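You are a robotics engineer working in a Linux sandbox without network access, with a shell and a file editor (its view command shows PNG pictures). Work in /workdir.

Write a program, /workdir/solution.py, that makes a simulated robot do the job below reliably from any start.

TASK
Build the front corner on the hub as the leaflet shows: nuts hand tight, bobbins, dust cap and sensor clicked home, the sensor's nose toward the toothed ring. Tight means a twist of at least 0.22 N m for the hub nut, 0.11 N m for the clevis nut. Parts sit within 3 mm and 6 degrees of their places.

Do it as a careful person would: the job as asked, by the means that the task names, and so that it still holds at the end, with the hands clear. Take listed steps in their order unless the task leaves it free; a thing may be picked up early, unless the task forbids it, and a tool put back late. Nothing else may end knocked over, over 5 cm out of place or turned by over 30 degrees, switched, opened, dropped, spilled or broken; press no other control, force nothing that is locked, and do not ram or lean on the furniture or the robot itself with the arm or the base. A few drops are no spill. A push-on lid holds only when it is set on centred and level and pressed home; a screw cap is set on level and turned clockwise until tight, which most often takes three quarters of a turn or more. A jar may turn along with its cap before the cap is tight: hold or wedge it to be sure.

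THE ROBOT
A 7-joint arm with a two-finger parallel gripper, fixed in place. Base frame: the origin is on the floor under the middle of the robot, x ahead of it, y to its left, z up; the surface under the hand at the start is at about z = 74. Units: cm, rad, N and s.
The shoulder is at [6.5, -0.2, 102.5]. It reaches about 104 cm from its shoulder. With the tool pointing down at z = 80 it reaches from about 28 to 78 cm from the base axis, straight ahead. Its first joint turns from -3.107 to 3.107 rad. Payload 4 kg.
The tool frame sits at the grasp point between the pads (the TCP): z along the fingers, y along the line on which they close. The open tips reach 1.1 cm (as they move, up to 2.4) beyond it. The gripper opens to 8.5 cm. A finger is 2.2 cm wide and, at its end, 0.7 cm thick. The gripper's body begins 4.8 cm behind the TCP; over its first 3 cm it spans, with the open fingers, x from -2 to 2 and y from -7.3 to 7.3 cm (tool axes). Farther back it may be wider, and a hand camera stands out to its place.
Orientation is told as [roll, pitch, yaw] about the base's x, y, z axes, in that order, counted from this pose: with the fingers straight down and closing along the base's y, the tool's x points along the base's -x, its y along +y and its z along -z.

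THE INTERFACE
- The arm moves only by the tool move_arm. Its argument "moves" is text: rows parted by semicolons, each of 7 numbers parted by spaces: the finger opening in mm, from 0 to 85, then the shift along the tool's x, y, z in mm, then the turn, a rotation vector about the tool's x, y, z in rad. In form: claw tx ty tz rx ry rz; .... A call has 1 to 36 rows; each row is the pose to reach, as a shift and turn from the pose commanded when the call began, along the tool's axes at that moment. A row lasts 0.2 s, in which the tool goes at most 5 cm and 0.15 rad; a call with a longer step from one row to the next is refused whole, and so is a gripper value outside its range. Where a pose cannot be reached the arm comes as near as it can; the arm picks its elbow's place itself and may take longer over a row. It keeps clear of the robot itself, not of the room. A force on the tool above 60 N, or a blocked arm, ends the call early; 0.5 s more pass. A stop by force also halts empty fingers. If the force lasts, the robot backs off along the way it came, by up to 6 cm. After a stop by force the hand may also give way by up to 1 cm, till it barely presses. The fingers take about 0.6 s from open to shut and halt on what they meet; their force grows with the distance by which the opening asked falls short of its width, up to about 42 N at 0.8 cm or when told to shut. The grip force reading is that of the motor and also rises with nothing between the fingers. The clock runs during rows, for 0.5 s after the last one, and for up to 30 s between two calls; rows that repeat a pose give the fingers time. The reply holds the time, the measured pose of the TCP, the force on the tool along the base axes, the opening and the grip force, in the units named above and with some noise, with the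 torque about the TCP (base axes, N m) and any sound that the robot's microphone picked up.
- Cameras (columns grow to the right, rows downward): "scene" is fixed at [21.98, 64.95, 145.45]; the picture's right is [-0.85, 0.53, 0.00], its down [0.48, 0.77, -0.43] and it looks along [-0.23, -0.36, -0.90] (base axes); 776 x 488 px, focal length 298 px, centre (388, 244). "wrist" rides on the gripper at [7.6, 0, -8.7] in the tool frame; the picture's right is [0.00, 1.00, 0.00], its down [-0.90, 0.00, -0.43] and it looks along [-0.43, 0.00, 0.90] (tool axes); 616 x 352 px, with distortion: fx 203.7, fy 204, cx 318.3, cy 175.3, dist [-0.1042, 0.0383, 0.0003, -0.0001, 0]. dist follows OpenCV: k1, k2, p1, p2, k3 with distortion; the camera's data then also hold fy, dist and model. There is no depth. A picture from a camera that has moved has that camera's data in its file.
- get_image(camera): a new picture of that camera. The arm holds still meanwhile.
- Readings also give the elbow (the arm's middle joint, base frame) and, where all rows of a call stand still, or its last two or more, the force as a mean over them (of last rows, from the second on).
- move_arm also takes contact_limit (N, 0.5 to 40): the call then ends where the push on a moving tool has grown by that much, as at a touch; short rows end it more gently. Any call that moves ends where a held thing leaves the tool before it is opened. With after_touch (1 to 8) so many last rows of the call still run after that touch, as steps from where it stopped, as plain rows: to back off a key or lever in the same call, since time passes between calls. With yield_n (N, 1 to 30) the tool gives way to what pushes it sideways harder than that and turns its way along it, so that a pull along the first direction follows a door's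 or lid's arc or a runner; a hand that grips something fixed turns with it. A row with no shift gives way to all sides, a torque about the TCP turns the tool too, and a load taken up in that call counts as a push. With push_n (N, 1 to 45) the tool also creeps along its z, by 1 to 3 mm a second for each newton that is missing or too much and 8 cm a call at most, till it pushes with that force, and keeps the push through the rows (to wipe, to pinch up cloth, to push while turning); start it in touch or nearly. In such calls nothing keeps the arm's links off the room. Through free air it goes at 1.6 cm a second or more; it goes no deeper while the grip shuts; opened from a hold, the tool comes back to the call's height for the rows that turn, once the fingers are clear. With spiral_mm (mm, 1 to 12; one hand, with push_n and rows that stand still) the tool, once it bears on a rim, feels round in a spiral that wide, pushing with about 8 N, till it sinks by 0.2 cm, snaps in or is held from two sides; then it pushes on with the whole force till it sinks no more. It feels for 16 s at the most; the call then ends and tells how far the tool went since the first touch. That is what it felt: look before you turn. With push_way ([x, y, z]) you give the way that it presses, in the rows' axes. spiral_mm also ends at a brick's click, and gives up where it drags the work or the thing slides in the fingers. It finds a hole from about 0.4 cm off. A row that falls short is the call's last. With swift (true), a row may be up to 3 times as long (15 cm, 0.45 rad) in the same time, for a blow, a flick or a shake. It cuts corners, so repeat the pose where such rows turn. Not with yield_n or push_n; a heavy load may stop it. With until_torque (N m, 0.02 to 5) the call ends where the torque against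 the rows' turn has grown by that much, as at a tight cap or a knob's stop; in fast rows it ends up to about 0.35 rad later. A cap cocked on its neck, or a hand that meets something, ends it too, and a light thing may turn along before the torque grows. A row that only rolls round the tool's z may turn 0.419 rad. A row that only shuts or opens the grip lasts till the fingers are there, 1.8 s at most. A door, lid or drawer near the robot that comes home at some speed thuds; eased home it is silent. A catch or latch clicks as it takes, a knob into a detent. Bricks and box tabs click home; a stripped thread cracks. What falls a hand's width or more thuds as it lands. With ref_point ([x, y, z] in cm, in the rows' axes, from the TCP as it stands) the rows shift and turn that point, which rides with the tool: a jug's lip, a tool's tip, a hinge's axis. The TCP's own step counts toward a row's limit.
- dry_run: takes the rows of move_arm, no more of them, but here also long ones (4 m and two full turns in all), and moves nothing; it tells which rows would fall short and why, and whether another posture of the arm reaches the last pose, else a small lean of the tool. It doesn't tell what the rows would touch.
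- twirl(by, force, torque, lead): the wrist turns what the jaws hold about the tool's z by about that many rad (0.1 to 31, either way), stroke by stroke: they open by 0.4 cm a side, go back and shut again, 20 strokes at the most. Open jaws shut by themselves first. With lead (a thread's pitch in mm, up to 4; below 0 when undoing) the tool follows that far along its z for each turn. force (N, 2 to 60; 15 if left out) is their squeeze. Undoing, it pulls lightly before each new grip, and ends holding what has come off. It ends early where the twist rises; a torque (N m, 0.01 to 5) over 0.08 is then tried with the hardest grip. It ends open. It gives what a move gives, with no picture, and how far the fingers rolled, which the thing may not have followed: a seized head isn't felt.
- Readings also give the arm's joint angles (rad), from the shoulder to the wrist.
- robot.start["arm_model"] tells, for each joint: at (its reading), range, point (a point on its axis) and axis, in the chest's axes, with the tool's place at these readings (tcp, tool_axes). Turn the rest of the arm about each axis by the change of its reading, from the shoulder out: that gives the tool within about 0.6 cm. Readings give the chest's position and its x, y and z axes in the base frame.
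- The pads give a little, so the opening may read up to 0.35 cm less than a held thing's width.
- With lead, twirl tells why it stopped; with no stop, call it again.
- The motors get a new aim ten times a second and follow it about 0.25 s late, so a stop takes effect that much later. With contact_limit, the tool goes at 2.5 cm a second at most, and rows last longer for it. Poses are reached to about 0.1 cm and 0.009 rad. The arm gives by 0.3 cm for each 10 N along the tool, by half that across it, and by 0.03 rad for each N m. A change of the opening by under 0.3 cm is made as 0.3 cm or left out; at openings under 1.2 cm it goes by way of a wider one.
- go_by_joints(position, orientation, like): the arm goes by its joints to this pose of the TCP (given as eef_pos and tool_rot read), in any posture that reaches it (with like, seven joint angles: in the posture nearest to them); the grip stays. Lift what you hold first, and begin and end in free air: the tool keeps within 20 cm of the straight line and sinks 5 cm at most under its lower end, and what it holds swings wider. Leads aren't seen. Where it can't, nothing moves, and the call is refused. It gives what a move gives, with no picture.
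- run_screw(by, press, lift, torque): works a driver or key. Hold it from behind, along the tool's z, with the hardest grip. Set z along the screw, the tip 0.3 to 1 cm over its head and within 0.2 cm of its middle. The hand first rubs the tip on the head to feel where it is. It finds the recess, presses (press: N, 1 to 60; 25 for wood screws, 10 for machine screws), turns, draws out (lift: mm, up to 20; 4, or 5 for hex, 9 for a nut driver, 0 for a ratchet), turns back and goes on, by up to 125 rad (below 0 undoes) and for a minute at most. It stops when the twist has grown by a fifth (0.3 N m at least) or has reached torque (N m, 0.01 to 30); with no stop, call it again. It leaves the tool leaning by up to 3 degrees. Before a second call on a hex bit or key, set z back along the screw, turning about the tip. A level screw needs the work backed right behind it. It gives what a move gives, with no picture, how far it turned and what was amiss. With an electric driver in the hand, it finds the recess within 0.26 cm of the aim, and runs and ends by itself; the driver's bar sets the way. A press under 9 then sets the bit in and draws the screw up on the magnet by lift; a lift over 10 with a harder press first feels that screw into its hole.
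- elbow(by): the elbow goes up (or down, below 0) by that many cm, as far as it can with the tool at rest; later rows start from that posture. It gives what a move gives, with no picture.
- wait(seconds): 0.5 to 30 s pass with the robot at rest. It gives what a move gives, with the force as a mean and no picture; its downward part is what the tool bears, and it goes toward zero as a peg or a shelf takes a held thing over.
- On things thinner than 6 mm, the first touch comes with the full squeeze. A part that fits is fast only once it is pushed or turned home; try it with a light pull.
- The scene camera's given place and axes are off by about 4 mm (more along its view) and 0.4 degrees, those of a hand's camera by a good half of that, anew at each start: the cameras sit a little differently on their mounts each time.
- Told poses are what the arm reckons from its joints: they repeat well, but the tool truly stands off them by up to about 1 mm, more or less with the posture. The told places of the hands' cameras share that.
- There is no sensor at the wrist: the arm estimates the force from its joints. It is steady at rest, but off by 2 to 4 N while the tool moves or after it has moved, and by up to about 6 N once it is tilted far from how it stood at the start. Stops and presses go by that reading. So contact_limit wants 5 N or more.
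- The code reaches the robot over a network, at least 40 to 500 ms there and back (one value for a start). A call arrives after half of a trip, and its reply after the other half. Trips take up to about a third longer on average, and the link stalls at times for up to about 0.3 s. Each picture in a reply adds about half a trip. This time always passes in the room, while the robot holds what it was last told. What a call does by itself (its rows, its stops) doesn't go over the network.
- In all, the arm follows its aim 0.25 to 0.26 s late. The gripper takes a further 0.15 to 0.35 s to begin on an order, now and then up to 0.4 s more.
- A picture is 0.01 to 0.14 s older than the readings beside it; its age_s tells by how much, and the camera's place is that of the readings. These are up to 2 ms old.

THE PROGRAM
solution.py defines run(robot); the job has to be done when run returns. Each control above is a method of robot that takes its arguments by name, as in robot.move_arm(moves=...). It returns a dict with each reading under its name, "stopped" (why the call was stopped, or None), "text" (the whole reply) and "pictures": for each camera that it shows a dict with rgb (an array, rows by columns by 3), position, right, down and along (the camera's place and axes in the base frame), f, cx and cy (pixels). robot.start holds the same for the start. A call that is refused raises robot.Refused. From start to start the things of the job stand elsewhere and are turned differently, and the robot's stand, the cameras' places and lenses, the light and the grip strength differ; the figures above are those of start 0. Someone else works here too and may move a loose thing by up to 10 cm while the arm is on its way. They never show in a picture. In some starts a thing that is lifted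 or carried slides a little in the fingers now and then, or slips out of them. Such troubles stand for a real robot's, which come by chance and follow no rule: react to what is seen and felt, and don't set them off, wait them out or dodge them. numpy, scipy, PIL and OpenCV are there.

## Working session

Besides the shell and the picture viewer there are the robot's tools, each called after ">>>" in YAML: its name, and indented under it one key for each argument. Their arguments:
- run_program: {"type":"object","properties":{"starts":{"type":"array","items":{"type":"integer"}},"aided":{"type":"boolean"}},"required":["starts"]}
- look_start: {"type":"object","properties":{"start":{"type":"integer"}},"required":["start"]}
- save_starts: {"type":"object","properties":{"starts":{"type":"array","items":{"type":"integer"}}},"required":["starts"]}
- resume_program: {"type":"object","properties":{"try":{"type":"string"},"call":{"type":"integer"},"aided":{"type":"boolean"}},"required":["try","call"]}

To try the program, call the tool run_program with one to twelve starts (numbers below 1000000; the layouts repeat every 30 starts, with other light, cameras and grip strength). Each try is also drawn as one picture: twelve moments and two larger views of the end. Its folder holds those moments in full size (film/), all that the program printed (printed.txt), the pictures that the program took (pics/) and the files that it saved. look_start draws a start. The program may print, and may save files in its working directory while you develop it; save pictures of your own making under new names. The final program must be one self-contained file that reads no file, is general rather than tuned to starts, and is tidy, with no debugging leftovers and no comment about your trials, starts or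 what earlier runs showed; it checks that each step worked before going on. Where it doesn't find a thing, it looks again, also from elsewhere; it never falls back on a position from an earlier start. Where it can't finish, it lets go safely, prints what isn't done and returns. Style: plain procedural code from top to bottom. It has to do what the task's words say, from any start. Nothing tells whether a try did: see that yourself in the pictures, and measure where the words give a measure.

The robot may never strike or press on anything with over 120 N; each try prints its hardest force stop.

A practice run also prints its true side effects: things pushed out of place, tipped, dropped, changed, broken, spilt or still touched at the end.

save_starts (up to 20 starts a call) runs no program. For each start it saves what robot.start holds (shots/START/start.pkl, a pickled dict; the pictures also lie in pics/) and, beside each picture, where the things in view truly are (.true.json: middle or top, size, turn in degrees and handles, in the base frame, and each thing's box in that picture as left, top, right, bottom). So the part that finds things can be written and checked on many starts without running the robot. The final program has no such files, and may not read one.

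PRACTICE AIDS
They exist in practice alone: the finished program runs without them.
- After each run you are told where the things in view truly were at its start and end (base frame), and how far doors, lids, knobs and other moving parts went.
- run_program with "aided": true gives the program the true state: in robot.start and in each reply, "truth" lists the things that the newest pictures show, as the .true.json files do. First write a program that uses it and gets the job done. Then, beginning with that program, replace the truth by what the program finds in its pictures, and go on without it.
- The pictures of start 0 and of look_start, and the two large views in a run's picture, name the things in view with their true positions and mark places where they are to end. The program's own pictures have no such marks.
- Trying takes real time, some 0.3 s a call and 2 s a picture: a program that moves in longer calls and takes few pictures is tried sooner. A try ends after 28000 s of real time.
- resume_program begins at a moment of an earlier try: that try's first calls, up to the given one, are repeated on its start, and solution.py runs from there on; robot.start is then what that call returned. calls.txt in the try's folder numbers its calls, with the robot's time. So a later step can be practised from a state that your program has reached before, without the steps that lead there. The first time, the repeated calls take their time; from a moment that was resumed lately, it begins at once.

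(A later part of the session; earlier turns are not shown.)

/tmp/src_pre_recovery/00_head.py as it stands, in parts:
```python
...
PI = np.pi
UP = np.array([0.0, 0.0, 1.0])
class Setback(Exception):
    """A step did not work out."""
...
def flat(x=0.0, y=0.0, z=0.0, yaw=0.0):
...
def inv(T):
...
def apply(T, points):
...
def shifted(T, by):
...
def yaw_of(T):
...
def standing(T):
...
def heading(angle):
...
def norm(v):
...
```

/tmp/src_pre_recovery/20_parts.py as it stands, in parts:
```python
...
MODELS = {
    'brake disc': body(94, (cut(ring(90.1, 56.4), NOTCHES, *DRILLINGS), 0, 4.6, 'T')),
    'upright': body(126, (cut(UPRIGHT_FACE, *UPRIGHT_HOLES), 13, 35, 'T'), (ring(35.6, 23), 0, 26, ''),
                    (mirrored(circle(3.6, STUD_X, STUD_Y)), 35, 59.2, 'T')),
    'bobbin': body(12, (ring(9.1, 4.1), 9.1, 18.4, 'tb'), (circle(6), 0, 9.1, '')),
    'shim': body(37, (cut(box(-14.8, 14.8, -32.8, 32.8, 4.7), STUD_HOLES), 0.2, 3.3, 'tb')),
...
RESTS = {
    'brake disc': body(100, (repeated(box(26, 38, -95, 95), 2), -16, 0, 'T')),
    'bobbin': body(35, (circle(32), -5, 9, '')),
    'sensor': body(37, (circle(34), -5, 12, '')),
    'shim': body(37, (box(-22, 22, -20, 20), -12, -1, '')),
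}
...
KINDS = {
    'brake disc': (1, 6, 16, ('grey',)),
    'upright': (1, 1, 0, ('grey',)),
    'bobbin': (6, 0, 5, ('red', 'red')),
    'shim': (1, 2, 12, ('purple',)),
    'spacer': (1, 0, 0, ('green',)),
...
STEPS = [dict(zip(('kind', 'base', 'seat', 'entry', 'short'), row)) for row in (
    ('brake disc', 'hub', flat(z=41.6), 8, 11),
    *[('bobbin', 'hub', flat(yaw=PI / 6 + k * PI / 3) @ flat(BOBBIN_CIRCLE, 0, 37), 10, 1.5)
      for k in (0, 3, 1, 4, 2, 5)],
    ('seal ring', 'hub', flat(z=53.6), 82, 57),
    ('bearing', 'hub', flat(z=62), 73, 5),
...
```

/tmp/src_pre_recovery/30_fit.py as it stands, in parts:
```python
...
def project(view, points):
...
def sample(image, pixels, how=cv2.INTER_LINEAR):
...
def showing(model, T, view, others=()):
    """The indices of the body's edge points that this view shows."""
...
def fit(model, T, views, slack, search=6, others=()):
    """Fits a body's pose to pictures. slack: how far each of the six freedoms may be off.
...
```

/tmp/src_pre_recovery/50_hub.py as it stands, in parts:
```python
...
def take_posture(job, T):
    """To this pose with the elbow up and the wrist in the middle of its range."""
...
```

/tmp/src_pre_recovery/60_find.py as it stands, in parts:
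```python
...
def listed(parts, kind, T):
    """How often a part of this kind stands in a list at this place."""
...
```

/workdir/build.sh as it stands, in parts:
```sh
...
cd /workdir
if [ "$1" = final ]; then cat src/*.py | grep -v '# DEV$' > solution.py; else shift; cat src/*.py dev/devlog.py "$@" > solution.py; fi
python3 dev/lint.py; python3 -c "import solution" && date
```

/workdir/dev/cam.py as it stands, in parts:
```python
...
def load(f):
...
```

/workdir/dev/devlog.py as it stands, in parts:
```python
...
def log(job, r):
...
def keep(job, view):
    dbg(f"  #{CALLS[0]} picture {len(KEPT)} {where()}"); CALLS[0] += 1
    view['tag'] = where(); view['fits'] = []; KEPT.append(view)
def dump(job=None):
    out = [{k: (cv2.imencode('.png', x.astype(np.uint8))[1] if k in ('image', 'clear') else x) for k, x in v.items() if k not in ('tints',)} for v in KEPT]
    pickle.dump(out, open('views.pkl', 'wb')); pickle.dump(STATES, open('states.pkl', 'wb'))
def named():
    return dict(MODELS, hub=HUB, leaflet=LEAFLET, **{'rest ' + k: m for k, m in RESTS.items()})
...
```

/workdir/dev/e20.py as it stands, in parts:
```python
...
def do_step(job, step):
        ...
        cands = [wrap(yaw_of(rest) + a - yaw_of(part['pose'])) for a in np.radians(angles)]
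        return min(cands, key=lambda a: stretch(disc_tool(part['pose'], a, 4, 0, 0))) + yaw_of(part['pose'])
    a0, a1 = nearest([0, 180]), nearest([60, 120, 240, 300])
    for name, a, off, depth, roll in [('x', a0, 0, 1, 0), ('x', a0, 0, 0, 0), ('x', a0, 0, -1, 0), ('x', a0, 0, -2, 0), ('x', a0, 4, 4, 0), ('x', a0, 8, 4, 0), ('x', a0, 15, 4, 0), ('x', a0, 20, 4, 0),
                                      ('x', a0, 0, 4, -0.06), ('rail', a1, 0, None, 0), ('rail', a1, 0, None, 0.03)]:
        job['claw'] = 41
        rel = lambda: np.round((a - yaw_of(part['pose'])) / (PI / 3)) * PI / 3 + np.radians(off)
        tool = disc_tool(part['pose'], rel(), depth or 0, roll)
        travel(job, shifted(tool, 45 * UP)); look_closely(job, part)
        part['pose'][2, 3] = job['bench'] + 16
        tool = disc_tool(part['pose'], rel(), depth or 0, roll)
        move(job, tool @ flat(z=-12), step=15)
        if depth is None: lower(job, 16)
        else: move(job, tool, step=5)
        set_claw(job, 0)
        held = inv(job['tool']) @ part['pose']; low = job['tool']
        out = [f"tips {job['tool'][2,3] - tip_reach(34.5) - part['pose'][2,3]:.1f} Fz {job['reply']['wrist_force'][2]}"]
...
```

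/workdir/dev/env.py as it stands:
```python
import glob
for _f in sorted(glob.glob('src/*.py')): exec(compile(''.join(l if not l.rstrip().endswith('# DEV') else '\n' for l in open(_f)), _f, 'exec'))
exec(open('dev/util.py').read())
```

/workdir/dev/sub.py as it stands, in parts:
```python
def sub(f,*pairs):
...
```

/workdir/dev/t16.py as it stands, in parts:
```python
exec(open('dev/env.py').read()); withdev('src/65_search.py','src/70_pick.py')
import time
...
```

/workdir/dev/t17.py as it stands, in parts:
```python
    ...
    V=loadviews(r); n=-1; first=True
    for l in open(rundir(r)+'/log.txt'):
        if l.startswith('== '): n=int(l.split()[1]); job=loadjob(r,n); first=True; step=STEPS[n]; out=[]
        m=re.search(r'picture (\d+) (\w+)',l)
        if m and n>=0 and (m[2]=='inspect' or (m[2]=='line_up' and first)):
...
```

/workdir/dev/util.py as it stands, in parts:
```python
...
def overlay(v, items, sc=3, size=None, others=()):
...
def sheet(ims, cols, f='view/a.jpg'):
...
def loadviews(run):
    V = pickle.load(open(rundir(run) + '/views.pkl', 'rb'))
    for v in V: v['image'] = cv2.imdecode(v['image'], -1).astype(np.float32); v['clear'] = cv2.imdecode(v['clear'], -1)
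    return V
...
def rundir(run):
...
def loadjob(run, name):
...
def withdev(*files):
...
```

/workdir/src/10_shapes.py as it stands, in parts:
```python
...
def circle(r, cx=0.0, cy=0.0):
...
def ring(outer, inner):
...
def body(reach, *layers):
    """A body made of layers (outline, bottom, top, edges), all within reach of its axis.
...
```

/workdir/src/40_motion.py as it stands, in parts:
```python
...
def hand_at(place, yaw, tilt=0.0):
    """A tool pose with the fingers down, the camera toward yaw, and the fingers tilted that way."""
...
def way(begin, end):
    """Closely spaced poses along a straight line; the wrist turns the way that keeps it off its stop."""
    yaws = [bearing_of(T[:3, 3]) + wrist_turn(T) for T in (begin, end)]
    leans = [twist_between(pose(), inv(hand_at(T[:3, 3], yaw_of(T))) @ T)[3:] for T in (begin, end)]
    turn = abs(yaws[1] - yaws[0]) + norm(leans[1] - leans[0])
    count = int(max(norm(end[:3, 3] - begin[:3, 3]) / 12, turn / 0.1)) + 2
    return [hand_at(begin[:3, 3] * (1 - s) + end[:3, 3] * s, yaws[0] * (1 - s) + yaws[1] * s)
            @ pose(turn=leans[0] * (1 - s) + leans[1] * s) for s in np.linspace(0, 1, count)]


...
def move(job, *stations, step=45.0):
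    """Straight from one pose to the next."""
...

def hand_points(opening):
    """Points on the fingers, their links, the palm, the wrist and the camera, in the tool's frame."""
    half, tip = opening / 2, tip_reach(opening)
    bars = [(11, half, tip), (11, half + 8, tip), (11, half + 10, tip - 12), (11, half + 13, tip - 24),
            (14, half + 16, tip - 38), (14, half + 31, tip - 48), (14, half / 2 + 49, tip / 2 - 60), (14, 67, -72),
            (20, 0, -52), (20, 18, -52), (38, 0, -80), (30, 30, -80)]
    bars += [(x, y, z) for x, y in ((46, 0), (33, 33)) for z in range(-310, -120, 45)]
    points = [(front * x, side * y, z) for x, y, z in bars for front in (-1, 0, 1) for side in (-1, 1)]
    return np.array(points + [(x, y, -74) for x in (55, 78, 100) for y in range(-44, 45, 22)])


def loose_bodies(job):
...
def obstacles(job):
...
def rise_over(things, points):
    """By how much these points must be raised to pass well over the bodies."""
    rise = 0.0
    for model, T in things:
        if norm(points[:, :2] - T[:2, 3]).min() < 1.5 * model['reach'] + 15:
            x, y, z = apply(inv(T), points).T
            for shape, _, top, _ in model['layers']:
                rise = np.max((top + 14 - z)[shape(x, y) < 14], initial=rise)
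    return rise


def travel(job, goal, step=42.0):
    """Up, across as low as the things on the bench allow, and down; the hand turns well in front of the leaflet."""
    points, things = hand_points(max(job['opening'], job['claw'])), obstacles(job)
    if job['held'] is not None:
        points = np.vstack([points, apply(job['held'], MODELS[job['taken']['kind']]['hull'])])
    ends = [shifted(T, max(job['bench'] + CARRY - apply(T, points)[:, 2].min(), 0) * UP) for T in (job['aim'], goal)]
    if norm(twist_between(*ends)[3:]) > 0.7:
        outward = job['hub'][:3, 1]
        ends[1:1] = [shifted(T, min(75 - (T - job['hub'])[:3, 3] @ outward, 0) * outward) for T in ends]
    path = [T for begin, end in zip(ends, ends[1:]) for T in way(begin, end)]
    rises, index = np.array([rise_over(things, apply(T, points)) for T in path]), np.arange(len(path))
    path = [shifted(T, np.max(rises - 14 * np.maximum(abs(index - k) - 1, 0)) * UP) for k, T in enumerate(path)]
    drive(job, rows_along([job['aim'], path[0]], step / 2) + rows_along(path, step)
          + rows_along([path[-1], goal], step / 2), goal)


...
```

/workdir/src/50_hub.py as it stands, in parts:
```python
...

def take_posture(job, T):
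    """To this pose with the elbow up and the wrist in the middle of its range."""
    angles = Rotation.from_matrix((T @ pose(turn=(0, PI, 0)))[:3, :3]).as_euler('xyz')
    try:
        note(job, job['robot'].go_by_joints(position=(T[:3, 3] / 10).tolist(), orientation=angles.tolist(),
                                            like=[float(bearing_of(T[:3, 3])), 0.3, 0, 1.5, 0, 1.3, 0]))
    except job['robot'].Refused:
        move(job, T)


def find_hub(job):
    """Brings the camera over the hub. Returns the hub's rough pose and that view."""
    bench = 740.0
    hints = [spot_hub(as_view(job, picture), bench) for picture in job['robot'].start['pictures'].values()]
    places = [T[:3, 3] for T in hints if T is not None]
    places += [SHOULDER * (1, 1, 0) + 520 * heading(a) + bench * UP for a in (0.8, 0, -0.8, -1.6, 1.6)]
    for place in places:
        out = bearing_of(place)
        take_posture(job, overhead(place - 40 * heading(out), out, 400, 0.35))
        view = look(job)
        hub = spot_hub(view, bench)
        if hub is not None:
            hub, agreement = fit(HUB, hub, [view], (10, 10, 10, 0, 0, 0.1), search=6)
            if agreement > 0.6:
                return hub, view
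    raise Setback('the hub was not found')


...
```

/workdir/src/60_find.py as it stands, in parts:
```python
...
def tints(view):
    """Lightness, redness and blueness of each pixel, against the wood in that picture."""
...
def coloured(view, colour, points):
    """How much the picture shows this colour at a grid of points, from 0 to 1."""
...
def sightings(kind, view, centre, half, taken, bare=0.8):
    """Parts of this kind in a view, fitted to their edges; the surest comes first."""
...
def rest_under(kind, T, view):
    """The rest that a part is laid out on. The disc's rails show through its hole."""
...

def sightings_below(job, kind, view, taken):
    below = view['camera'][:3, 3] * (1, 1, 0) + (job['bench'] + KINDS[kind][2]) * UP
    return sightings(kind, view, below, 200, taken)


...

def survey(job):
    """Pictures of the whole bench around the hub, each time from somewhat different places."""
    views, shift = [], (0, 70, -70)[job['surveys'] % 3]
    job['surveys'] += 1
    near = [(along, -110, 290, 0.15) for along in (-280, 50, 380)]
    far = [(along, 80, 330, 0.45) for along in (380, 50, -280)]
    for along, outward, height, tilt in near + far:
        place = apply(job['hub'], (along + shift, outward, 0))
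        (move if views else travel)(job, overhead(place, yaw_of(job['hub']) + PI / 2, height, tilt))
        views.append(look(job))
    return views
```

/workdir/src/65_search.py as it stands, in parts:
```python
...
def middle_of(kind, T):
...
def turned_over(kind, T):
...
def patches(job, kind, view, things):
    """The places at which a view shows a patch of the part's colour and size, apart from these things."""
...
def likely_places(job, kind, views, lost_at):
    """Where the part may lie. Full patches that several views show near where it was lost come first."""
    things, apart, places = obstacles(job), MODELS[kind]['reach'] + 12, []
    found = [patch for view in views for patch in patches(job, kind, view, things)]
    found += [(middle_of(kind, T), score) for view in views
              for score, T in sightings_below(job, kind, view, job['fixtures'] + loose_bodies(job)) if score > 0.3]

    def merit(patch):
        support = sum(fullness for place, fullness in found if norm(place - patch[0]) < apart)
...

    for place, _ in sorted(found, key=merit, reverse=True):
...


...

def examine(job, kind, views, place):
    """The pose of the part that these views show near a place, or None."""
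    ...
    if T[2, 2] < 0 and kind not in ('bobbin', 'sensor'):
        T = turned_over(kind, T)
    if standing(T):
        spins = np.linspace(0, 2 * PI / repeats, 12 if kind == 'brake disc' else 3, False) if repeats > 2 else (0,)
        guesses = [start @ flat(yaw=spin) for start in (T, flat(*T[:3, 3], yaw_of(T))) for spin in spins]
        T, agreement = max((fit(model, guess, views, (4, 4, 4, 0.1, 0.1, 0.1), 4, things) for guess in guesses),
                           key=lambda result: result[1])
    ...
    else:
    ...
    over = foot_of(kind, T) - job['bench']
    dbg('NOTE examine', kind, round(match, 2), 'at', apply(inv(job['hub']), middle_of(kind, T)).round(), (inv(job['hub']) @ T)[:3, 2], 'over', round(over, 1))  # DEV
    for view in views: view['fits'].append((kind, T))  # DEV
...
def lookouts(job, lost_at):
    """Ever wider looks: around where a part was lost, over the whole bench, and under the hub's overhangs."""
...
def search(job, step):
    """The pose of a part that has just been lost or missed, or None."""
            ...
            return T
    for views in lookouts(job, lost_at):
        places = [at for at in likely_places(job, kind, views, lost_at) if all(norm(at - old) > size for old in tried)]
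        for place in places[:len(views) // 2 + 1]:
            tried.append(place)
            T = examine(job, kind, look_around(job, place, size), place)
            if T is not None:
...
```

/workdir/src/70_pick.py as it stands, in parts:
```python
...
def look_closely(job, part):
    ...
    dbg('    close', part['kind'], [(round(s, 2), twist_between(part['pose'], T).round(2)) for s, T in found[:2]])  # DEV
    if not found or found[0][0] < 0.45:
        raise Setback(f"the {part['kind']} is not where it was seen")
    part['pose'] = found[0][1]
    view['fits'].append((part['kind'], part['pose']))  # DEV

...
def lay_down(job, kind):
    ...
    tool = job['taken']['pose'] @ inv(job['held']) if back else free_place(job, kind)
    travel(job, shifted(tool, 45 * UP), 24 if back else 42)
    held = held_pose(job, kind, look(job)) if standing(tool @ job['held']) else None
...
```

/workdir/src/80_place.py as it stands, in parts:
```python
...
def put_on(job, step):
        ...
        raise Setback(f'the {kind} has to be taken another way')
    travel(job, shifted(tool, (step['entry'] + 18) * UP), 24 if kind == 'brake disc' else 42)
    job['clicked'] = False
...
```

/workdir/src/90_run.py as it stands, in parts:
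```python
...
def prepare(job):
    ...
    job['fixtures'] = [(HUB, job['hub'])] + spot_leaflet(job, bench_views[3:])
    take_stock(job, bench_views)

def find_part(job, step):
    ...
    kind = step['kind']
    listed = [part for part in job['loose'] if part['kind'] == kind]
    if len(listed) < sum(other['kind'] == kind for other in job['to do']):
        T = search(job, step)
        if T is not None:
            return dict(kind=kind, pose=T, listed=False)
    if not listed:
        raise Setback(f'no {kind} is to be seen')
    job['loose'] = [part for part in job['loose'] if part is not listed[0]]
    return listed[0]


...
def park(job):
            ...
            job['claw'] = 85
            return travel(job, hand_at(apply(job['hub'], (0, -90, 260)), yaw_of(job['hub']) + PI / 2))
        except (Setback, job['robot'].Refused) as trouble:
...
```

View /workdir/view/a.jpg

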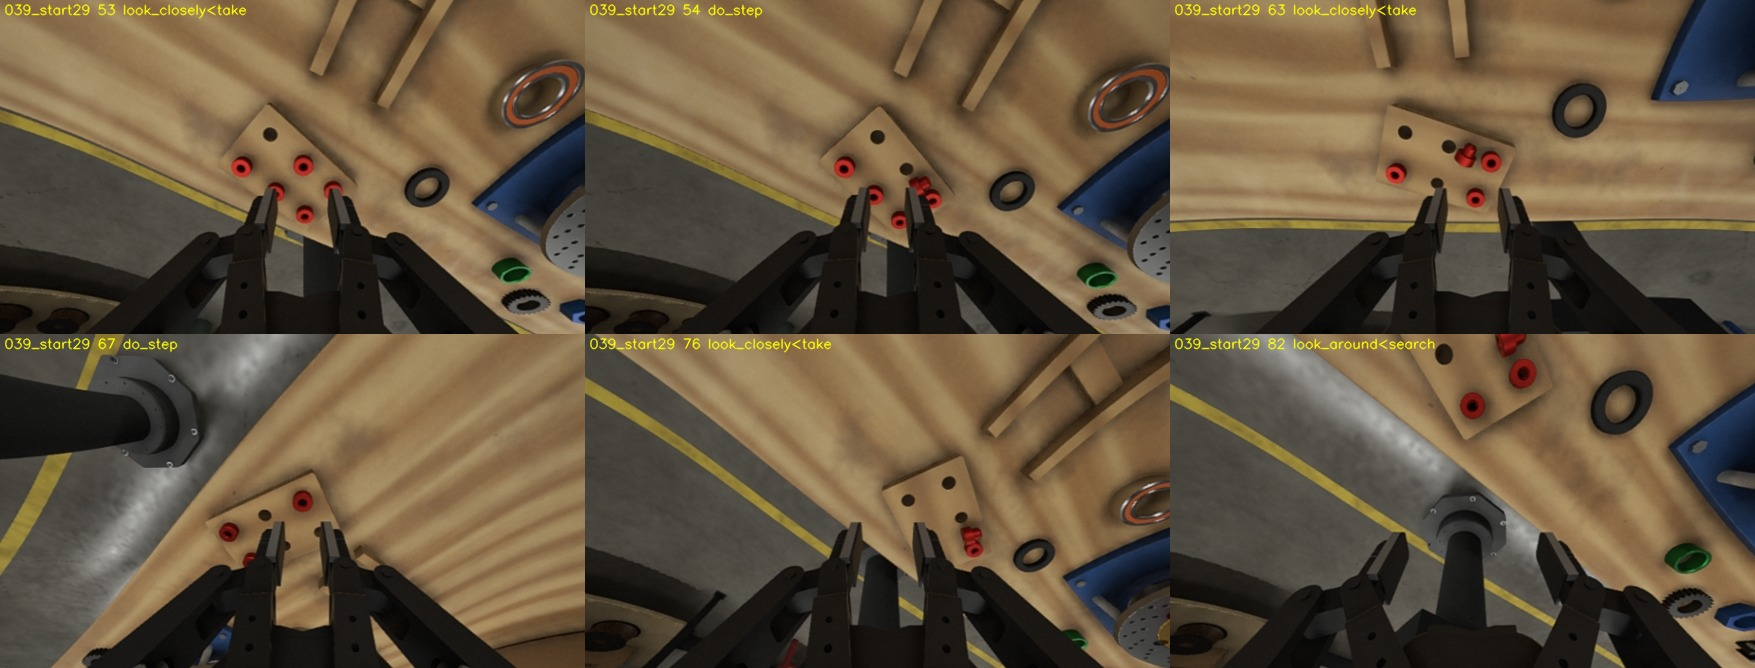

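```bash
cd /workdir && cat > /tmp/ed5.py <<'E'
exec(open('dev/sub.py').read())
s = open('src/50_hub.py').read()
a, b = s.index('def take_posture'), s.index('def find_hub')
tp = s[a:b]; open('src/50_hub.py', 'w').write(s[:a] + s[b:])
sub('src/40_motion.py',
'def hand_points(opening):', tp + 'def hand_points(opening):',
'''def travel(job, goal, step=42.0):''', '''def travel(job, goal):''',
'''    points, things = hand_points(max(job['opening'], job['claw'])), obstacles(job)
    if job['held'] is not None:
        points = np.vstack([points, apply(job['held'], MODELS[job['taken']['kind']]['hull'])])
''', '''    if job['reply']['joint angles'][5] < 0:  # the wrist has flipped over
        move(job, shifted(job['aim'], (job['bench'] + 300 - job['aim'][2, 3]) * UP))
        take_posture(job, waiting_pose(job))
    points = np.vstack([hand_points(opening) for opening in np.linspace(job['opening'], job['claw'] or job['opening'], 3)])
    things, step = obstacles(job), 42
    if job['held'] is not None:
        points = np.vstack([points, apply(job['held'], MODELS[job['taken']['kind']]['hull'])])
        step = 16 if job['taken']['kind'] == 'brake disc' else step
''',
'def travel(job, goal):', '''def waiting_pose(job):
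    return hand_at(apply(job['hub'], (0, -90, 300)), yaw_of(job['hub']) + PI / 2)


def travel(job, goal):''',
'''        ends[1:1] = [shifted(T, min(75 - (T - job['hub'])[:3, 3] @ outward, 0) * outward) for T in ends]
''', '''        ends[1:1] = [hand_at(T[:3, 3] + min(75 - (T - job['hub'])[:3, 3] @ outward, 0) * outward, yaw_of(T),
                             min(np.arcsin(T[2, 0]), 0.4)) for T in ends]
''',
'''    rise = 0.0
    for model, T in things:
        if norm(points''', '''    rise = 0.0
    for model, T in things:
        if norm(points''')
sub('src/70_pick.py', "travel(job, shifted(tool, 45 * UP), 24 if back else 42)", "travel(job, shifted(tool, 45 * UP))",
"""    if not found or found[0][0] < 0.45:
        raise Setback(f"the {part['kind']} is not where it was seen")
    part['pose'] = found[0][1]
""", """    if not found or found[0][0] < 0.45:
        raise Setback(f"the {part['kind']} is not where it was seen")
    part['pose'] = min((T for score, T in found if score > 0.6 * found[0][0]), key=lambda T: norm((T - part['pose'])[:2, 3]))
""")
sub('src/80_place.py', ", 24 if kind == 'brake disc' else 42)", ")")
sub('src/90_run.py', "hand_at(apply(job['hub'], (0, -90, 260)), yaw_of(job['hub']) + PI / 2)", "waiting_pose(job)",
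"take_stock(job, bench_views)", "take_stock(job, bench_views, 0.25)",
"""    listed = [part for part in job['loose'] if part['kind'] == kind]
    if len(listed) < sum(other['kind'] == kind for other in job['to do']):
        T = search(job, step)
        if T is not None:
            return dict(kind=kind, pose=T, listed=False)
    if not listed:
        raise Setback(f'no {kind} is to be seen')
    job['loose'] = [part for part in job['loose'] if part is not listed[0]]
    return listed[0]
""", """    T = search(job, step) if missing(job, kind) else None
    if T is not None:
        return dict(kind=kind, pose=T, listed=False)
    for index, part in enumerate(job['loose']):
        if part['kind'] == kind:
            return job['loose'].pop(index)
    raise Setback(f'no {kind} is to be seen')
""")
s = open('src/60_find.py').read()
a, b = s.index('def sightings_below'), s.index('def survey')
s = s[:a] + '''def missing(job, kind):
    """How many more parts of this kind are to be fitted than are listed."""
    return max(sum(step['kind'] == kind for step in job['to do']) - sum(part['kind'] == kind for part in job['loose']), 0)


def gone(job, part, views):
    """Whether these views show that a listed part has left its place."""
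    model, T = MODELS[part['kind']], part['pose']
    near = [view for view in views if norm((view['camera'] - T)[:2, 3]) < (view['camera'] - T)[2, 3]
            and len(showing(model, T, view, job['fixtures'])) > len(model['points']) / 3]
    return bool(near) and fit(model, T, near, (2, 2, 1, 0, 0, 0.05), 2.5, job['fixtures'])[1] < 0.45


def take_stock(job, views, least):
    """Brings the lists of loose parts and of their rests up to date with these views."""
    job['loose'] = [part for part in job['loose'] if not gone(job, part, views)]
    for kind in [kind for kind in KINDS if missing(job, kind)]:
        taken, level = job['fixtures'] + loose_bodies(job), (job['bench'] + KINDS[kind][2]) * UP
        found = [(score, T, view) for view in views
                 for score, T in sightings(kind, view, view['camera'][:3, 3] * (1, 1, 0) + level, 200, taken)]
        dbg('NOTE stock' * (least > 0.3), kind, missing(job, kind), [(round(s, 2), *apply(inv(job['hub']), T[:3, 3])[:2].astype(int).tolist()) for s, T, _ in sorted(found, key=lambda x: -x[0]) if s > least - 0.1][:8])  # DEV
        for score, T, view in sorted(found, key=lambda seen: -seen[0]):
            apart = all(norm((T - part['pose'])[:2, 3]) > 12 for part in job['loose'])
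            if score > least and apart and missing(job, kind):
                job['loose'].append(dict(kind=kind, pose=T, listed=True))
                if kind in RESTS and (job['surveys'] == 1 and least < 0.5 or kind == 'bobbin'):
                    job['rests'].append(rest_under(kind, T, view))


''' + s[b:]
open('src/60_find.py', 'w').write(s)
sub('src/65_search.py',
"""    found += [(middle_of(kind, T), score) for view in views
              for score, T in sightings_below(job, kind, view, job['fixtures'] + loose_bodies(job)) if score > 0.3]
""", "",
"""    for views in lookouts(job, lost_at):
""", """    for views in lookouts(job, lost_at):
        take_stock(job, views, 0.6)
        if not missing(job, kind):
            break
""",
'''def examine(''', '''def stem_up(views, T):
    """Whether a bobbin's stem shows above its head, which is where this pose has it."""
    tip = apply(T, [5 * heading(a) + 27 * UP for a in np.arange(0, 2 * PI, 0.15)])
    shades = [coloured(view, 'red', tip[None])[0].min() for view in views]
    dbg('      stem', np.round(shades, 2))  # DEV
    return min(shades) > 0.5


def examine(''',
"""        T = turned_over(kind, T)
    if standing(T):
""", """        T = turned_over(kind, T)
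    if T[2, 2] < -0.9 and kind == 'bobbin':
        T = turned_over(kind, T) @ flat(z=-9.1)
    if standing(T):
""",
"""yaw_of(T))
    else:
""", """yaw_of(T))
        if kind == 'bobbin' and stem_up(views, T):
            T = turned_over(kind, T) @ flat(z=-9.1)
    else:
""")
sub('dev/devlog.py',
"""KEPT.append(view)
""", """KEPT.append(view)
    if len(KEPT) > 14: KEPT[-15] = packed(KEPT[-15])
def packed(v):
    return v if v['image'].ndim < 3 else {k: (cv2.imencode('.png', x.astype(np.uint8))[1] if k in ('image', 'clear') else x) for k, x in v.items() if k != 'tints'}
""",
"""    out = [{k: (cv2.imencode('.png', x.astype(np.uint8))[1] if k in ('image', 'clear') else x) for k, x in v.items() if k not in ('tints',)} for v in KEPT]
""", """    out = [packed(v) for v in KEPT]
""")
E
python3 /tmp/ed5.py; cat > dev/t18.py <<'E'
# replays every examine of a run offline
exec(open('dev/env.py').read()); withdev('src/65_search.py','src/60_find.py')
for r in sys.argv[2:]:
    R=pickle.load(open(rundir(r)+'/views.pkl','rb')); pics=[]; done=[]
    def V(i): return dict(R[i],image=cv2.imdecode(R[i]['image'],-1).astype(np.float32),clear=cv2.imdecode(R[i]['clear'],-1))
    for l in open(rundir(r)+'/log.txt'):
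        if l.startswith('== '): job=loadjob(r,l.split()[1]); k=job['to do'][0]['kind']; L=[p for p in job['loose'] if p['kind']==k][:1]; job['loose']=[p for p in job['loose'] if not any(p is q for q in L)]
        if m:=re.search(r'picture (\d+)',l): pics.append(int(m[1]))
        if l.startswith('NOTE examine') and re.search(sys.argv[1],l):
            at=np.array([float(x) for x in re.search(r'at \[(.*?)\]',l)[1].split()])
            if sum(norm(at-d)<5 for d in done)>1: continue
            done.append(at); out=[]
            def dbg(*a): out.append(re.sub(r' +',' ',' '.join(map(str,a))))
            views=[V(i) for i in pics[-3:]]; examine(job,k,views,apply(job['hub'],at)+(0,0,4))
            j=dict(job,loose=list(job['loose']),rests=[]); take_stock(j,views,0.6)
            print(pics[-3],re.sub(r' +',' ',l[12:-1]),'->',' '.join(out).replace('NOTE ',''))
E
python3 dev/t18.py '[ -]1\. *\] over|0\.99\] over' 039_start6 039_start12 039_start29
```

```text
65  bobbin 0.88 at [-177. -86. -0.] [0. 0. 1.] over -9.2 ->  edges 0.82  stem [0. 1. 0.] examine bobbin 0.88 at [-177. -86. 0.] [0. 0. 1.] over -9.2 stock bobbin 1 [(np.float64(0.52), -167, -80)]
77  bobbin 0.9 at [-177. -86. 0.] [0. 0. 1.] over -9.0 ->  edges 0.85  stem [0. 1. 0.] examine bobbin 0.91 at [-177. -86. 0.] [0. 0. 1.] over -9.0 stock bobbin 1 []
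181  bobbin 1.1 at [-316. -140. 22.] [0. 0. 1.] over 12.9 ->  edges 0.96  stem [0. 1. 0.] examine bobbin 1.11 at [-316. -140. 22.] [0. 0. 1.] over 12.9 stock bobbin 3 [(np.float64(0.65), -310, -139), (np.float64(0.65), -316, -140)]
213  bobbin -0.8 at [-163. 10. -16.] [0. 0. 1.] over -25.0 ->  edges 0.0  stem [0. 0. 0.] examine bobbin -0.8 at [-165. 62. -103.] [0. 0. 1.] over -111.9 stock bobbin 2 []
306  seal ring 1.14 at [-115. -127. 3.] [0. 0. 1.] over 0.5 ->  edges 0.99 examine seal ring 1.14 at [-115. -127. 3.] [0. 0. 1.] over 0.5 stock seal ring 1 [(np.float64(0.88), -115, -126), (np.float64(0.88), -114, -127), (np.float64(0.86), -115, -127)]
23  bobbin 1.12 at [-354. -125. 13.] [-0. 0. 1.] over 4.2 ->  edges 1.0  stem [0. 1. 0.] examine bobbin 1.12 at [-354. -125. 13.] [-0. 0. 1.] over 4.3 stock bobbin 1 [(np.float64(1.16), -353, -125), (np.float64(1.11), -353, -125), (np.float64(1.09), -353, -125)]
33  bobbin 1.07 at [-375. -117. 22.] [-0. 0. 1.] over 12.9 ->  edges 0.95  stem [0. 1. 0.] examine bobbin 1.08 at [-375. -117. 22.] [-0. 0. 1.] over 12.7 stock bobbin 1 [(np.float64(0.81), -377, -121), (np.float64(0.76), -370, -114), (np.float64(0.7), -375, -116)]
43  bobbin 1.13 at [-397. -167. 13.] [-0. 0. 1.] over 4.3 ->  edges 0.99  stem [0. 1. 0.] examine bobbin 1.12 at [-397. -167. 13.] [-0. 0. 1.] over 4.3 stock bobbin 1 [(np.float64(1.11), -396, -166), (np.float64(1.1), -396, -166), (np.float64(1.08), -396, -166)]
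78  bobbin 0.86 at [-146. -26. -0.] [-0. 0. 1.] over -9.3 ->  edges 0.81  stem [0. 1. 0.] examine bobbin 0.86 at [-146. -26. -0.] [-0. 0. 1.] over -9.3 stock bobbin 1 [(np.float64(0.71), -139, -20)]
106  bobbin 0.85 at [-146. -26. 0.] [-0. 0. 1.] over -9.2 ->  edges 0.81  stem [0. 1. 0.] examine bobbin 0.85 at [-146. -26. -0.] [-0. 0. 1.] over -9.2 stock bobbin 1 [(np.float64(0.66), -139, -21)]
109  bobbin 1.11 at [-355. -168. 14.] [-0. 0. 1.] over 4.4 ->  edges 0.99  stem [0. 1. 0.] examine bobbin 0.66 at [-355. -168. 13.] [-0. 0. 1.] over 4.3 stock bobbin 1 []
172  seal ring 1.14 at [-180. -77. 3.] [-0. 0. 1.] over 0.9 ->  edges 1.0 examine seal ring 1.14 at [-180. -77. 3.] [-0. 0. 1.] over 0.9 stock seal ring 1 [(np.float64(0.91), -180, -77), (np.float64(0.9), -179, -77), (np.float64(0.89), -180, -77)]
16  brake disc 1.1 at [-267. 31. 18.] [0.03 0. 1. ] over 12.6 ->  edges 1.0 examine brake disc 1.1 at [-267. 31. 18.] [0.03 0. 1. ] over 12.6 stock brake disc 1 [(np.float64(0.8), -266, 31), (np.float64(0.67), -266, 31)]
28  bobbin 0.87 at [-303. -71. 0.] [0. 0. 1.] over -9.1 ->  edges 0.82  stem [0. 1. 0.] examine bobbin 0.87 at [-303. -71. 0.] [0. 0. 1.] over -9.1 stock bobbin 1 [(np.float64(0.5), -311, -72)]
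40  bobbin 0.92 at [-303. -71. 9.] [ 0.01 0.02 -1. ] over -0.5 ->  edges 0.86  stem [0. 1. 0.] examine bobbin 0.94 at [-303. -71. -0.] [0. 0. 1.] over -9.4 stock bobbin 1 [(np.float64(0.73), -300, -70)]
58  bobbin 1.14 at [-307. -166. 13.] [0. 0. 1.] over 3.9 ->  edges 0.98  stem [0. 1. 0.] examine bobbin 1.13 at [-307. -166. 13.] [0. 0. 1.] over 3.9 stock bobbin 5 [(np.float64(1.18), -267, -180), (np.float64(1.14), -307, -166), (np.float64(1.11), -307, -166), (np.float64(1.1), -306, -165), (np.float64(1.1), -346, -152), (np.float64(1.09), -267, -180), (np.float64(1.09), -345, -152), (np.float64(1.07), -267, -180)]
71  bobbin 1.15 at [-346. -153. 13.] [0. 0. 1.] over 4.1 ->  edges 0.96  stem [0. 1. 0.] examine bobbin 1.12 at [-346. -153. 13.] [0. 0. 1.] over 4.2 stock bobbin 4 [(np.float64(1.12), -267, -180), (np.float64(1.11), -346, -153), (np.float64(1.11), -345, -152), (np.float64(1.09), -345, -152), (np.float64(1.02), -267, -180), (np.float64(0.75), -252, -139), (np.float64(0.73), -253, -139), (np.float64(0.55), -267, -180)]
81  bobbin 0.92 at [-268. -181. 22.] [ 0.16 -0. -0.99] over 11.9 ->  edges 1.0  stem [0. 1. 0.] examine bobbin 1.15 at [-267. -181. 13.] [0. 0. 1.] over 4.1 stock bobbin 3 [(np.float64(1.16), -252, -140), (np.float64(1.16), -267, -180), (np.float64(1.11), -267, -180), (np.float64(1.09), -266, -180), (np.float64(1.08), -252, -139), (np.float64(0.67), -253, -140)]
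96  bobbin 0.92 at [ -92. -101. 1.] [0. 0. 1.] over -8.6 ->  edges 0.81  stem [0. 1. 0.] examine bobbin 0.86 at [ -92. -101. 1.] [0. 0. 1.] over -8.7 stock bobbin 3 [(np.float64(1.13), -252, -141), (np.float64(1.02), -252, -141)]
99  bobbin 1.11 at [-252. -142. 14.] [0. 0. 1.] over 4.3 ->  edges 0.98  stem [0. 1. 0.] examine bobbin 1.12 at [-252. -142. 14.] [0. 0. 1.] over 4.3 stock bobbin 3 [(np.float64(1.15), -252, -141), (np.float64(1.08), -252, -141), (np.float64(0.7), -252, -141), (np.float64(0.61), -103, -103)]
```

```bash
cd /workdir && cat > /tmp/ed6.py <<'E'
exec(open('dev/sub.py').read())
s = open('src/60_find.py').read()
a, b = s.index('def missing'), s.index('def survey')
s = s[:a] + '''def take_stock(job, views, wanted, least):
    """Lists the wanted parts in job['loose'] and their rests in job['rests'], as these views show them."""
    for kind in [kind for kind in KINDS if kind in wanted]:
        taken, level = job['fixtures'] + loose_bodies(job), (job['bench'] + KINDS[kind][2]) * UP
        found = [(score, T, view) for view in views
                 for score, T in sightings(kind, view, view['camera'][:3, 3] * (1, 1, 0) + level, 200, taken)]
        dbg('NOTE stock' * (least > 0.3), kind, wanted.count(kind), [(round(s, 2), *apply(inv(job['hub']), T[:3, 3])[:2].astype(int).tolist()) for s, T, _ in sorted(found, key=lambda x: -x[0]) if s > least - 0.1][:8])  # DEV
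        count = wanted.count(kind)
        for score, T, view in sorted(found, key=lambda seen: -seen[0]):
            if count and score > least and all(norm((T - part['pose'])[:2, 3]) > 15 for part in job['loose']):
                job['loose'].append(dict(kind=kind, pose=T, listed=True))
                job['rests'] += [rest_under(kind, T, view)] if kind in RESTS else []
                count -= 1


def still_there(job, part, views):
    """False if these views show that a listed part has left its place."""
    model, T = MODELS[part['kind']], part['pose']
    near = [view for view in views if norm((view['camera'] - T)[:2, 3]) < (view['camera'] - T)[2, 3]
            and len(showing(model, T, view, job['fixtures'])) > len(model['points']) / 3]
    return not near or fit(model, T, near, (2, 2, 1, 0, 0, 0.05), 2.5, job['fixtures'])[1] > 0.45


def update_stock(job, views):
    """Follows the listed parts that have been moved."""
    moved = [part for part in job['loose'] if not still_there(job, part, views)]
    job['loose'] = [part for part in job['loose'] if all(part is not other for other in moved)]
    take_stock(job, views, [part['kind'] for part in moved], 0.6)


''' + s[b:]
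open('src/60_find.py', 'w').write(s)
sub('src/90_run.py', "take_stock(job, bench_views, 0.25)", "take_stock(job, bench_views, [step['kind'] for step in STEPS], 0.25)",
"""    T = search(job, step) if missing(job, kind) else None
""", """    needed, listed = (sum(thing['kind'] == kind for thing in job[which]) for which in ('to do', 'loose'))
    T = search(job, step) if listed < needed else None
""")
sub('src/65_search.py',
"""        take_stock(job, views, 0.6)
        if not missing(job, kind):
            break
""", """        update_stock(job, views)
""",
"""patches(job, kind, view, things)]
""", """patches(job, kind, view, things)]
    for view in views:
        below = view['camera'][:3, 3] * (1, 1, 0) + (job['bench'] + KINDS[kind][2]) * UP
        found += [(middle_of(kind, T), 1) for score, T in sightings(kind, view, below, 200, things) if score > 0.5]
""",
"""    tip = apply(T, [5 * heading(a) + 27 * UP for a in np.arange(0, 2 * PI, 0.15)])
    shades = [coloured(view, 'red', tip[None])[0].min() for view in views]
    dbg('      stem', np.round(shades, 2))  # DEV
    return min(shades) > 0.5
""", """    tip, shades = np.array([4.8 * heading(a) + 26.5 * UP for a in np.arange(0, 2 * PI, 0.1)]), [0.0]
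    for view in views:
        eye = apply(inv(T), view['camera'][:3, 3])
        beside_head = norm((eye + (tip - eye) * (eye[2] - 18.4) / (eye[2] - 26.5))[:, :2]) > 10.2
        shades += list(coloured(view, 'red', apply(T, tip)[None])[0][beside_head])
    dbg('      stem', len(shades), np.mean(shades).round(2))  # DEV
    return np.mean(shades) > 0.5
""")
sub('dev/t18.py', "take_stock(j,views,0.6)", "update_stock(j,views)", "' '.join(out).replace('NOTE ','')", "' '.join(out).replace('NOTE ','').replace('np.float64','')[:170]")
E
python3 /tmp/ed6.py; python3 dev/t18.py 'bobbin.*([ -]1\. *\] over|0\.99\] over)' 039_start6 039_start12 039_start29
```

```text
65  bobbin 0.88 at [-177. -86. -0.] [0. 0. 1.] over -9.2 ->  edges 0.82  stem 33 0.06 examine bobbin 0.88 at [-177. -86. 0.] [0. 0. 1.] over -9.2
77  bobbin 0.9 at [-177. -86. 0.] [0. 0. 1.] over -9.0 ->  edges 0.85  stem 30 0.03 examine bobbin 0.91 at [-177. -86. 0.] [0. 0. 1.] over -9.0
181  bobbin 1.1 at [-316. -140. 22.] [0. 0. 1.] over 12.9 ->  edges 0.96  stem 44 0.0 examine bobbin 1.11 at [-316. -140. 22.] [0. 0. 1.] over 12.9
213  bobbin -0.8 at [-163. 10. -16.] [0. 0. 1.] over -25.0 ->  edges 0.0  stem 1 0.0 examine bobbin -0.8 at [-165. 62. -103.] [0. 0. 1.] over -111.9
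23  bobbin 1.12 at [-354. -125. 13.] [-0. 0. 1.] over 4.2 ->  edges 1.0  stem 39 0.0 examine bobbin 1.12 at [-354. -125. 13.] [-0. 0. 1.] over 4.3
33  bobbin 1.07 at [-375. -117. 22.] [-0. 0. 1.] over 12.9 ->  edges 0.95  stem 44 0.0 examine bobbin 1.08 at [-375. -117. 22.] [-0. 0. 1.] over 12.7
43  bobbin 1.13 at [-397. -167. 13.] [-0. 0. 1.] over 4.3 ->  edges 0.99  stem 41 0.0 examine bobbin 1.12 at [-397. -167. 13.] [-0. 0. 1.] over 4.3
78  bobbin 0.86 at [-146. -26. -0.] [-0. 0. 1.] over -9.3 ->  edges 0.81  stem 18 0.02 examine bobbin 0.86 at [-146. -26. -0.] [-0. 0. 1.] over -9.3
106  bobbin 0.85 at [-146. -26. 0.] [-0. 0. 1.] over -9.2 ->  edges 0.81  stem 19 0.07 examine bobbin 0.85 at [-146. -26. -0.] [-0. 0. 1.] over -9.2
109  bobbin 1.11 at [-355. -168. 14.] [-0. 0. 1.] over 4.4 ->  edges 0.99  stem 36 0.0 examine bobbin 0.66 at [-355. -168. 13.] [-0. 0. 1.] over 4.3
28  bobbin 0.87 at [-303. -71. 0.] [0. 0. 1.] over -9.1 ->  edges 0.82  stem 33 0.15 examine bobbin 0.87 at [-303. -71. 0.] [0. 0. 1.] over -9.1
40  bobbin 0.92 at [-303. -71. 9.] [ 0.01 0.02 -1. ] over -0.5 ->  edges 0.86  stem 23 0.23 examine bobbin 0.94 at [-303. -71. -0.] [0. 0. 1.] over -9.4
58  bobbin 1.14 at [-307. -166. 13.] [0. 0. 1.] over 3.9 ->  edges 0.98  stem 37 0.0 examine bobbin 1.13 at [-307. -166. 13.] [0. 0. 1.] over 3.9 stock bobbin 4 [((1.18), -267, -180), ((1.14), -307, -166), ((1.11), -307, -166), ((
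71  bobbin 1.15 at [-346. -153. 13.] [0. 0. 1.] over 4.1 ->  edges 0.96  stem 37 0.0 examine bobbin 1.12 at [-346. -153. 13.] [0. 0. 1.] over 4.2 stock bobbin 3 [((1.12), -267, -180), ((1.11), -346, -153), ((1.11), -345, -152), ((
81  bobbin 0.92 at [-268. -181. 22.] [ 0.16 -0. -0.99] over 11.9 ->  edges 1.0  stem 37 0.0 examine bobbin 1.15 at [-267. -181. 13.] [0. 0. 1.] over 4.1 stock bobbin 2 [((1.16), -252, -140), ((1.16), -267, -180), ((1.11), -267, -180), ((1
96  bobbin 0.92 at [ -92. -101. 1.] [0. 0. 1.] over -8.6 ->  edges 0.81  stem 32 0.13 examine bobbin 0.86 at [ -92. -101. 1.] [0. 0. 1.] over -8.7 stock bobbin 2 [((1.13), -252, -141), ((1.02), -252, -141)]
99  bobbin 1.11 at [-252. -142. 14.] [0. 0. 1.] over 4.3 ->  edges 0.98  stem 37 0.0 examine bobbin 1.12 at [-252. -142. 14.] [0. 0. 1.] over 4.3 stock bobbin 2 [((1.15), -252, -141), ((1.08), -252, -141), ((0.7), -252, -141), ((0
```

```bash
cd /workdir && cat > /tmp/t.py <<'E'
exec(open('dev/env.py').read())
M=body(12,(ring(9.1,4.1),9.1,18.4,'T'),(circle(9.1),9.1,18.4,'b'),(circle(6),18.4,27.5,'T'))
ims=[]
for r,i0 in (('039_start6',65),('039_start29',40)):
    R=pickle.load(open(rundir(r)+'/views.pkl','rb'))
    def V(i): return dict(R[i],image=cv2.imdecode(R[i]['image'],-1).astype(np.float32),clear=cv2.imdecode(R[i]['clear'],-1))
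    for i in range(i0,i0+3):
        v=V(i); T=v['fits'][-1][1]
        if T[2,2]<0: T=turned_over('bobbin',T)@flat(z=-9.1)
        ims.append(overlay(v,[(M,T)],8,(300,300)))
sheet(ims,6)
E
python3 /tmp/t.py
```

```text
(no output)
```

View /workdir/view/a.jpg

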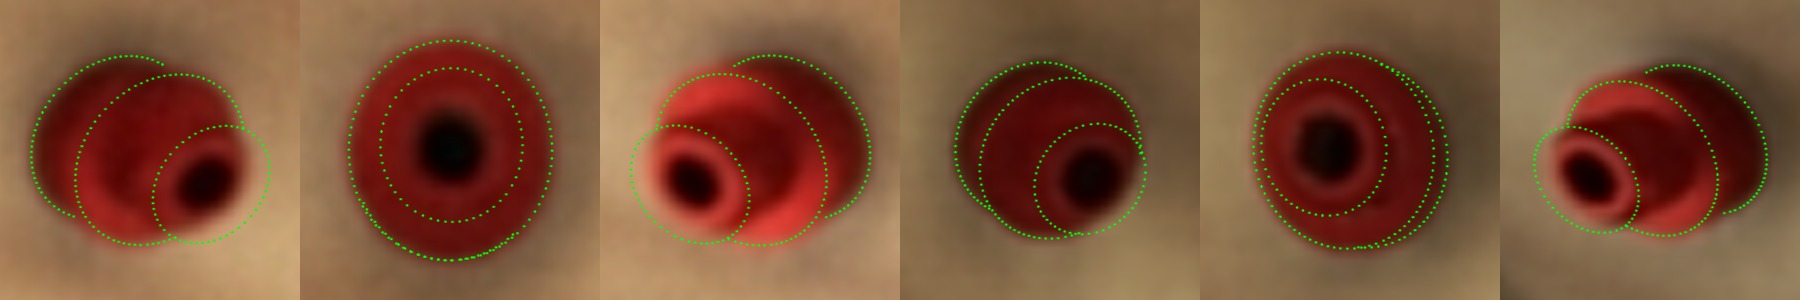

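```bash
cd /workdir && cat > /tmp/ed7.py <<'E'
s = open('src/65_search.py').read()
a, b = s.index('def stem_up'), s.index('def examine')
s = s[:a] + '''def stem_up(views, T):
    """Whether the dark mouth of a bobbin's bore lies a stem's length above its head, which is where T has it."""
    mouths = apply(T, [[1.2 * heading(a) + z * UP for a in range(6)] for z in (18, 27)])
    low, high = np.mean([sample(tints(view), project(view, mouths))[..., 0] for view in views], axis=(0, 2))
    red = np.mean([sample(view['image'], project(view, mouths))[..., 0] for view in views], axis=(0, 2)); dbg('      stem', round(low - high, 2), red)  # DEV
    return high < low


''' + s[b:]
open('src/65_search.py', 'w').write(s)
E
python3 /tmp/ed7.py; python3 dev/t18.py 'bobbin.*([ -]1\. *\] over|0\.99\] over)' 039_start6 039_start12 039_start29 | sed 's/ at \[[^]]*\]//g' | cut -c1-150
```

```text
65  bobbin 0.88 [0. 0. 1.] over -9.2 ->  edges 0.82  stem 0.68 [81.45 27.17] examine bobbin 0.88 [-0. -0. -1.] over -0.1
77  bobbin 0.9 [0. 0. 1.] over -9.0 ->  edges 0.85  stem 0.62 [79.68 28.98] examine bobbin 0.91 [-0. -0. -1.] over 0.1
181  bobbin 1.1 [0. 0. 1.] over 12.9 ->  edges 0.96  stem -1.14 [ 20.51 118.94] examine bobbin 1.11 [0. 0. 1.] over 12.9
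213  bobbin -0.8 [0. 0. 1.] over -25.0 ->  edges 0.0  stem 0.02 [111.16 109.4 ] examine bobbin -0.8 [-0. -0. -1.] over -102.8
23  bobbin 1.12 [-0. 0. 1.] over 4.2 ->  edges 1.0  stem -1.15 [ 29.14 123.75] examine bobbin 1.12 [-0. 0. 1.] over 4.3
33  bobbin 1.07 [-0. 0. 1.] over 12.9 ->  edges 0.95  stem -1.18 [ 28.24 130.98] examine bobbin 1.08 [-0. 0. 1.] over 12.7
43  bobbin 1.13 [-0. 0. 1.] over 4.3 ->  edges 0.99  stem -1.14 [ 28.13 123.17] examine bobbin 1.12 [-0. 0. 1.] over 4.3
78  bobbin 0.86 [-0. 0. 1.] over -9.3 ->  edges 0.81  stem 0.76 [90.04 36.11] examine bobbin 0.86 [ 0. -0. -1.] over -0.2
106  bobbin 0.85 [-0. 0. 1.] over -9.2 ->  edges 0.81  stem 0.76 [92.75 37.68] examine bobbin 0.85 [ 0. -0. -1.] over -0.1
109  bobbin 1.11 [-0. 0. 1.] over 4.4 ->  edges 0.99  stem -1.16 [ 30.39 126.69] examine bobbin 0.66 [-0. 0. 1.] over 4.3
28  bobbin 0.87 [0. 0. 1.] over -9.1 ->  edges 0.82  stem 0.54 [61.71 15.61] examine bobbin 0.87 [-0. -0. -1.] over 0.0
40  bobbin 0.92 [ 0.01 0.02 -1. ] over -0.5 ->  edges 0.86  stem 0.33 [59.04 21.97] examine bobbin 0.94 [-0. -0. -1.] over -0.3
58  bobbin 1.14 [0. 0. 1.] over 3.9 ->  edges 0.98  stem -0.91 [14.38 96.93] examine bobbin 1.13 [0. 0. 1.] over 3.9 stock bobbin 4 [((1.18), -267, -1
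71  bobbin 1.15 [0. 0. 1.] over 4.1 ->  edges 0.96  stem -0.87 [15.16 94.54] examine bobbin 1.12 [0. 0. 1.] over 4.2 stock bobbin 3 [((1.12), -267, -1
81  bobbin 0.92 [ 0.16 -0. -0.99] over 11.9 ->  edges 1.0  stem -0.89 [14.32 92.44] examine bobbin 1.15 [0. 0. 1.] over 4.1 stock bobbin 2 [((1.16), -
96  bobbin 0.92 [0. 0. 1.] over -8.6 ->  edges 0.81  stem 0.51 [61.91 18.09] examine bobbin 0.86 [-0. -0. -1.] over 0.4 stock bobbin 2 [((1.13), -252,
99  bobbin 1.11 [0. 0. 1.] over 4.3 ->  edges 0.98  stem -0.91 [13.61 93.03] examine bobbin 1.12 [0. 0. 1.] over 4.3 stock bobbin 2 [((1.15), -252, -1
```

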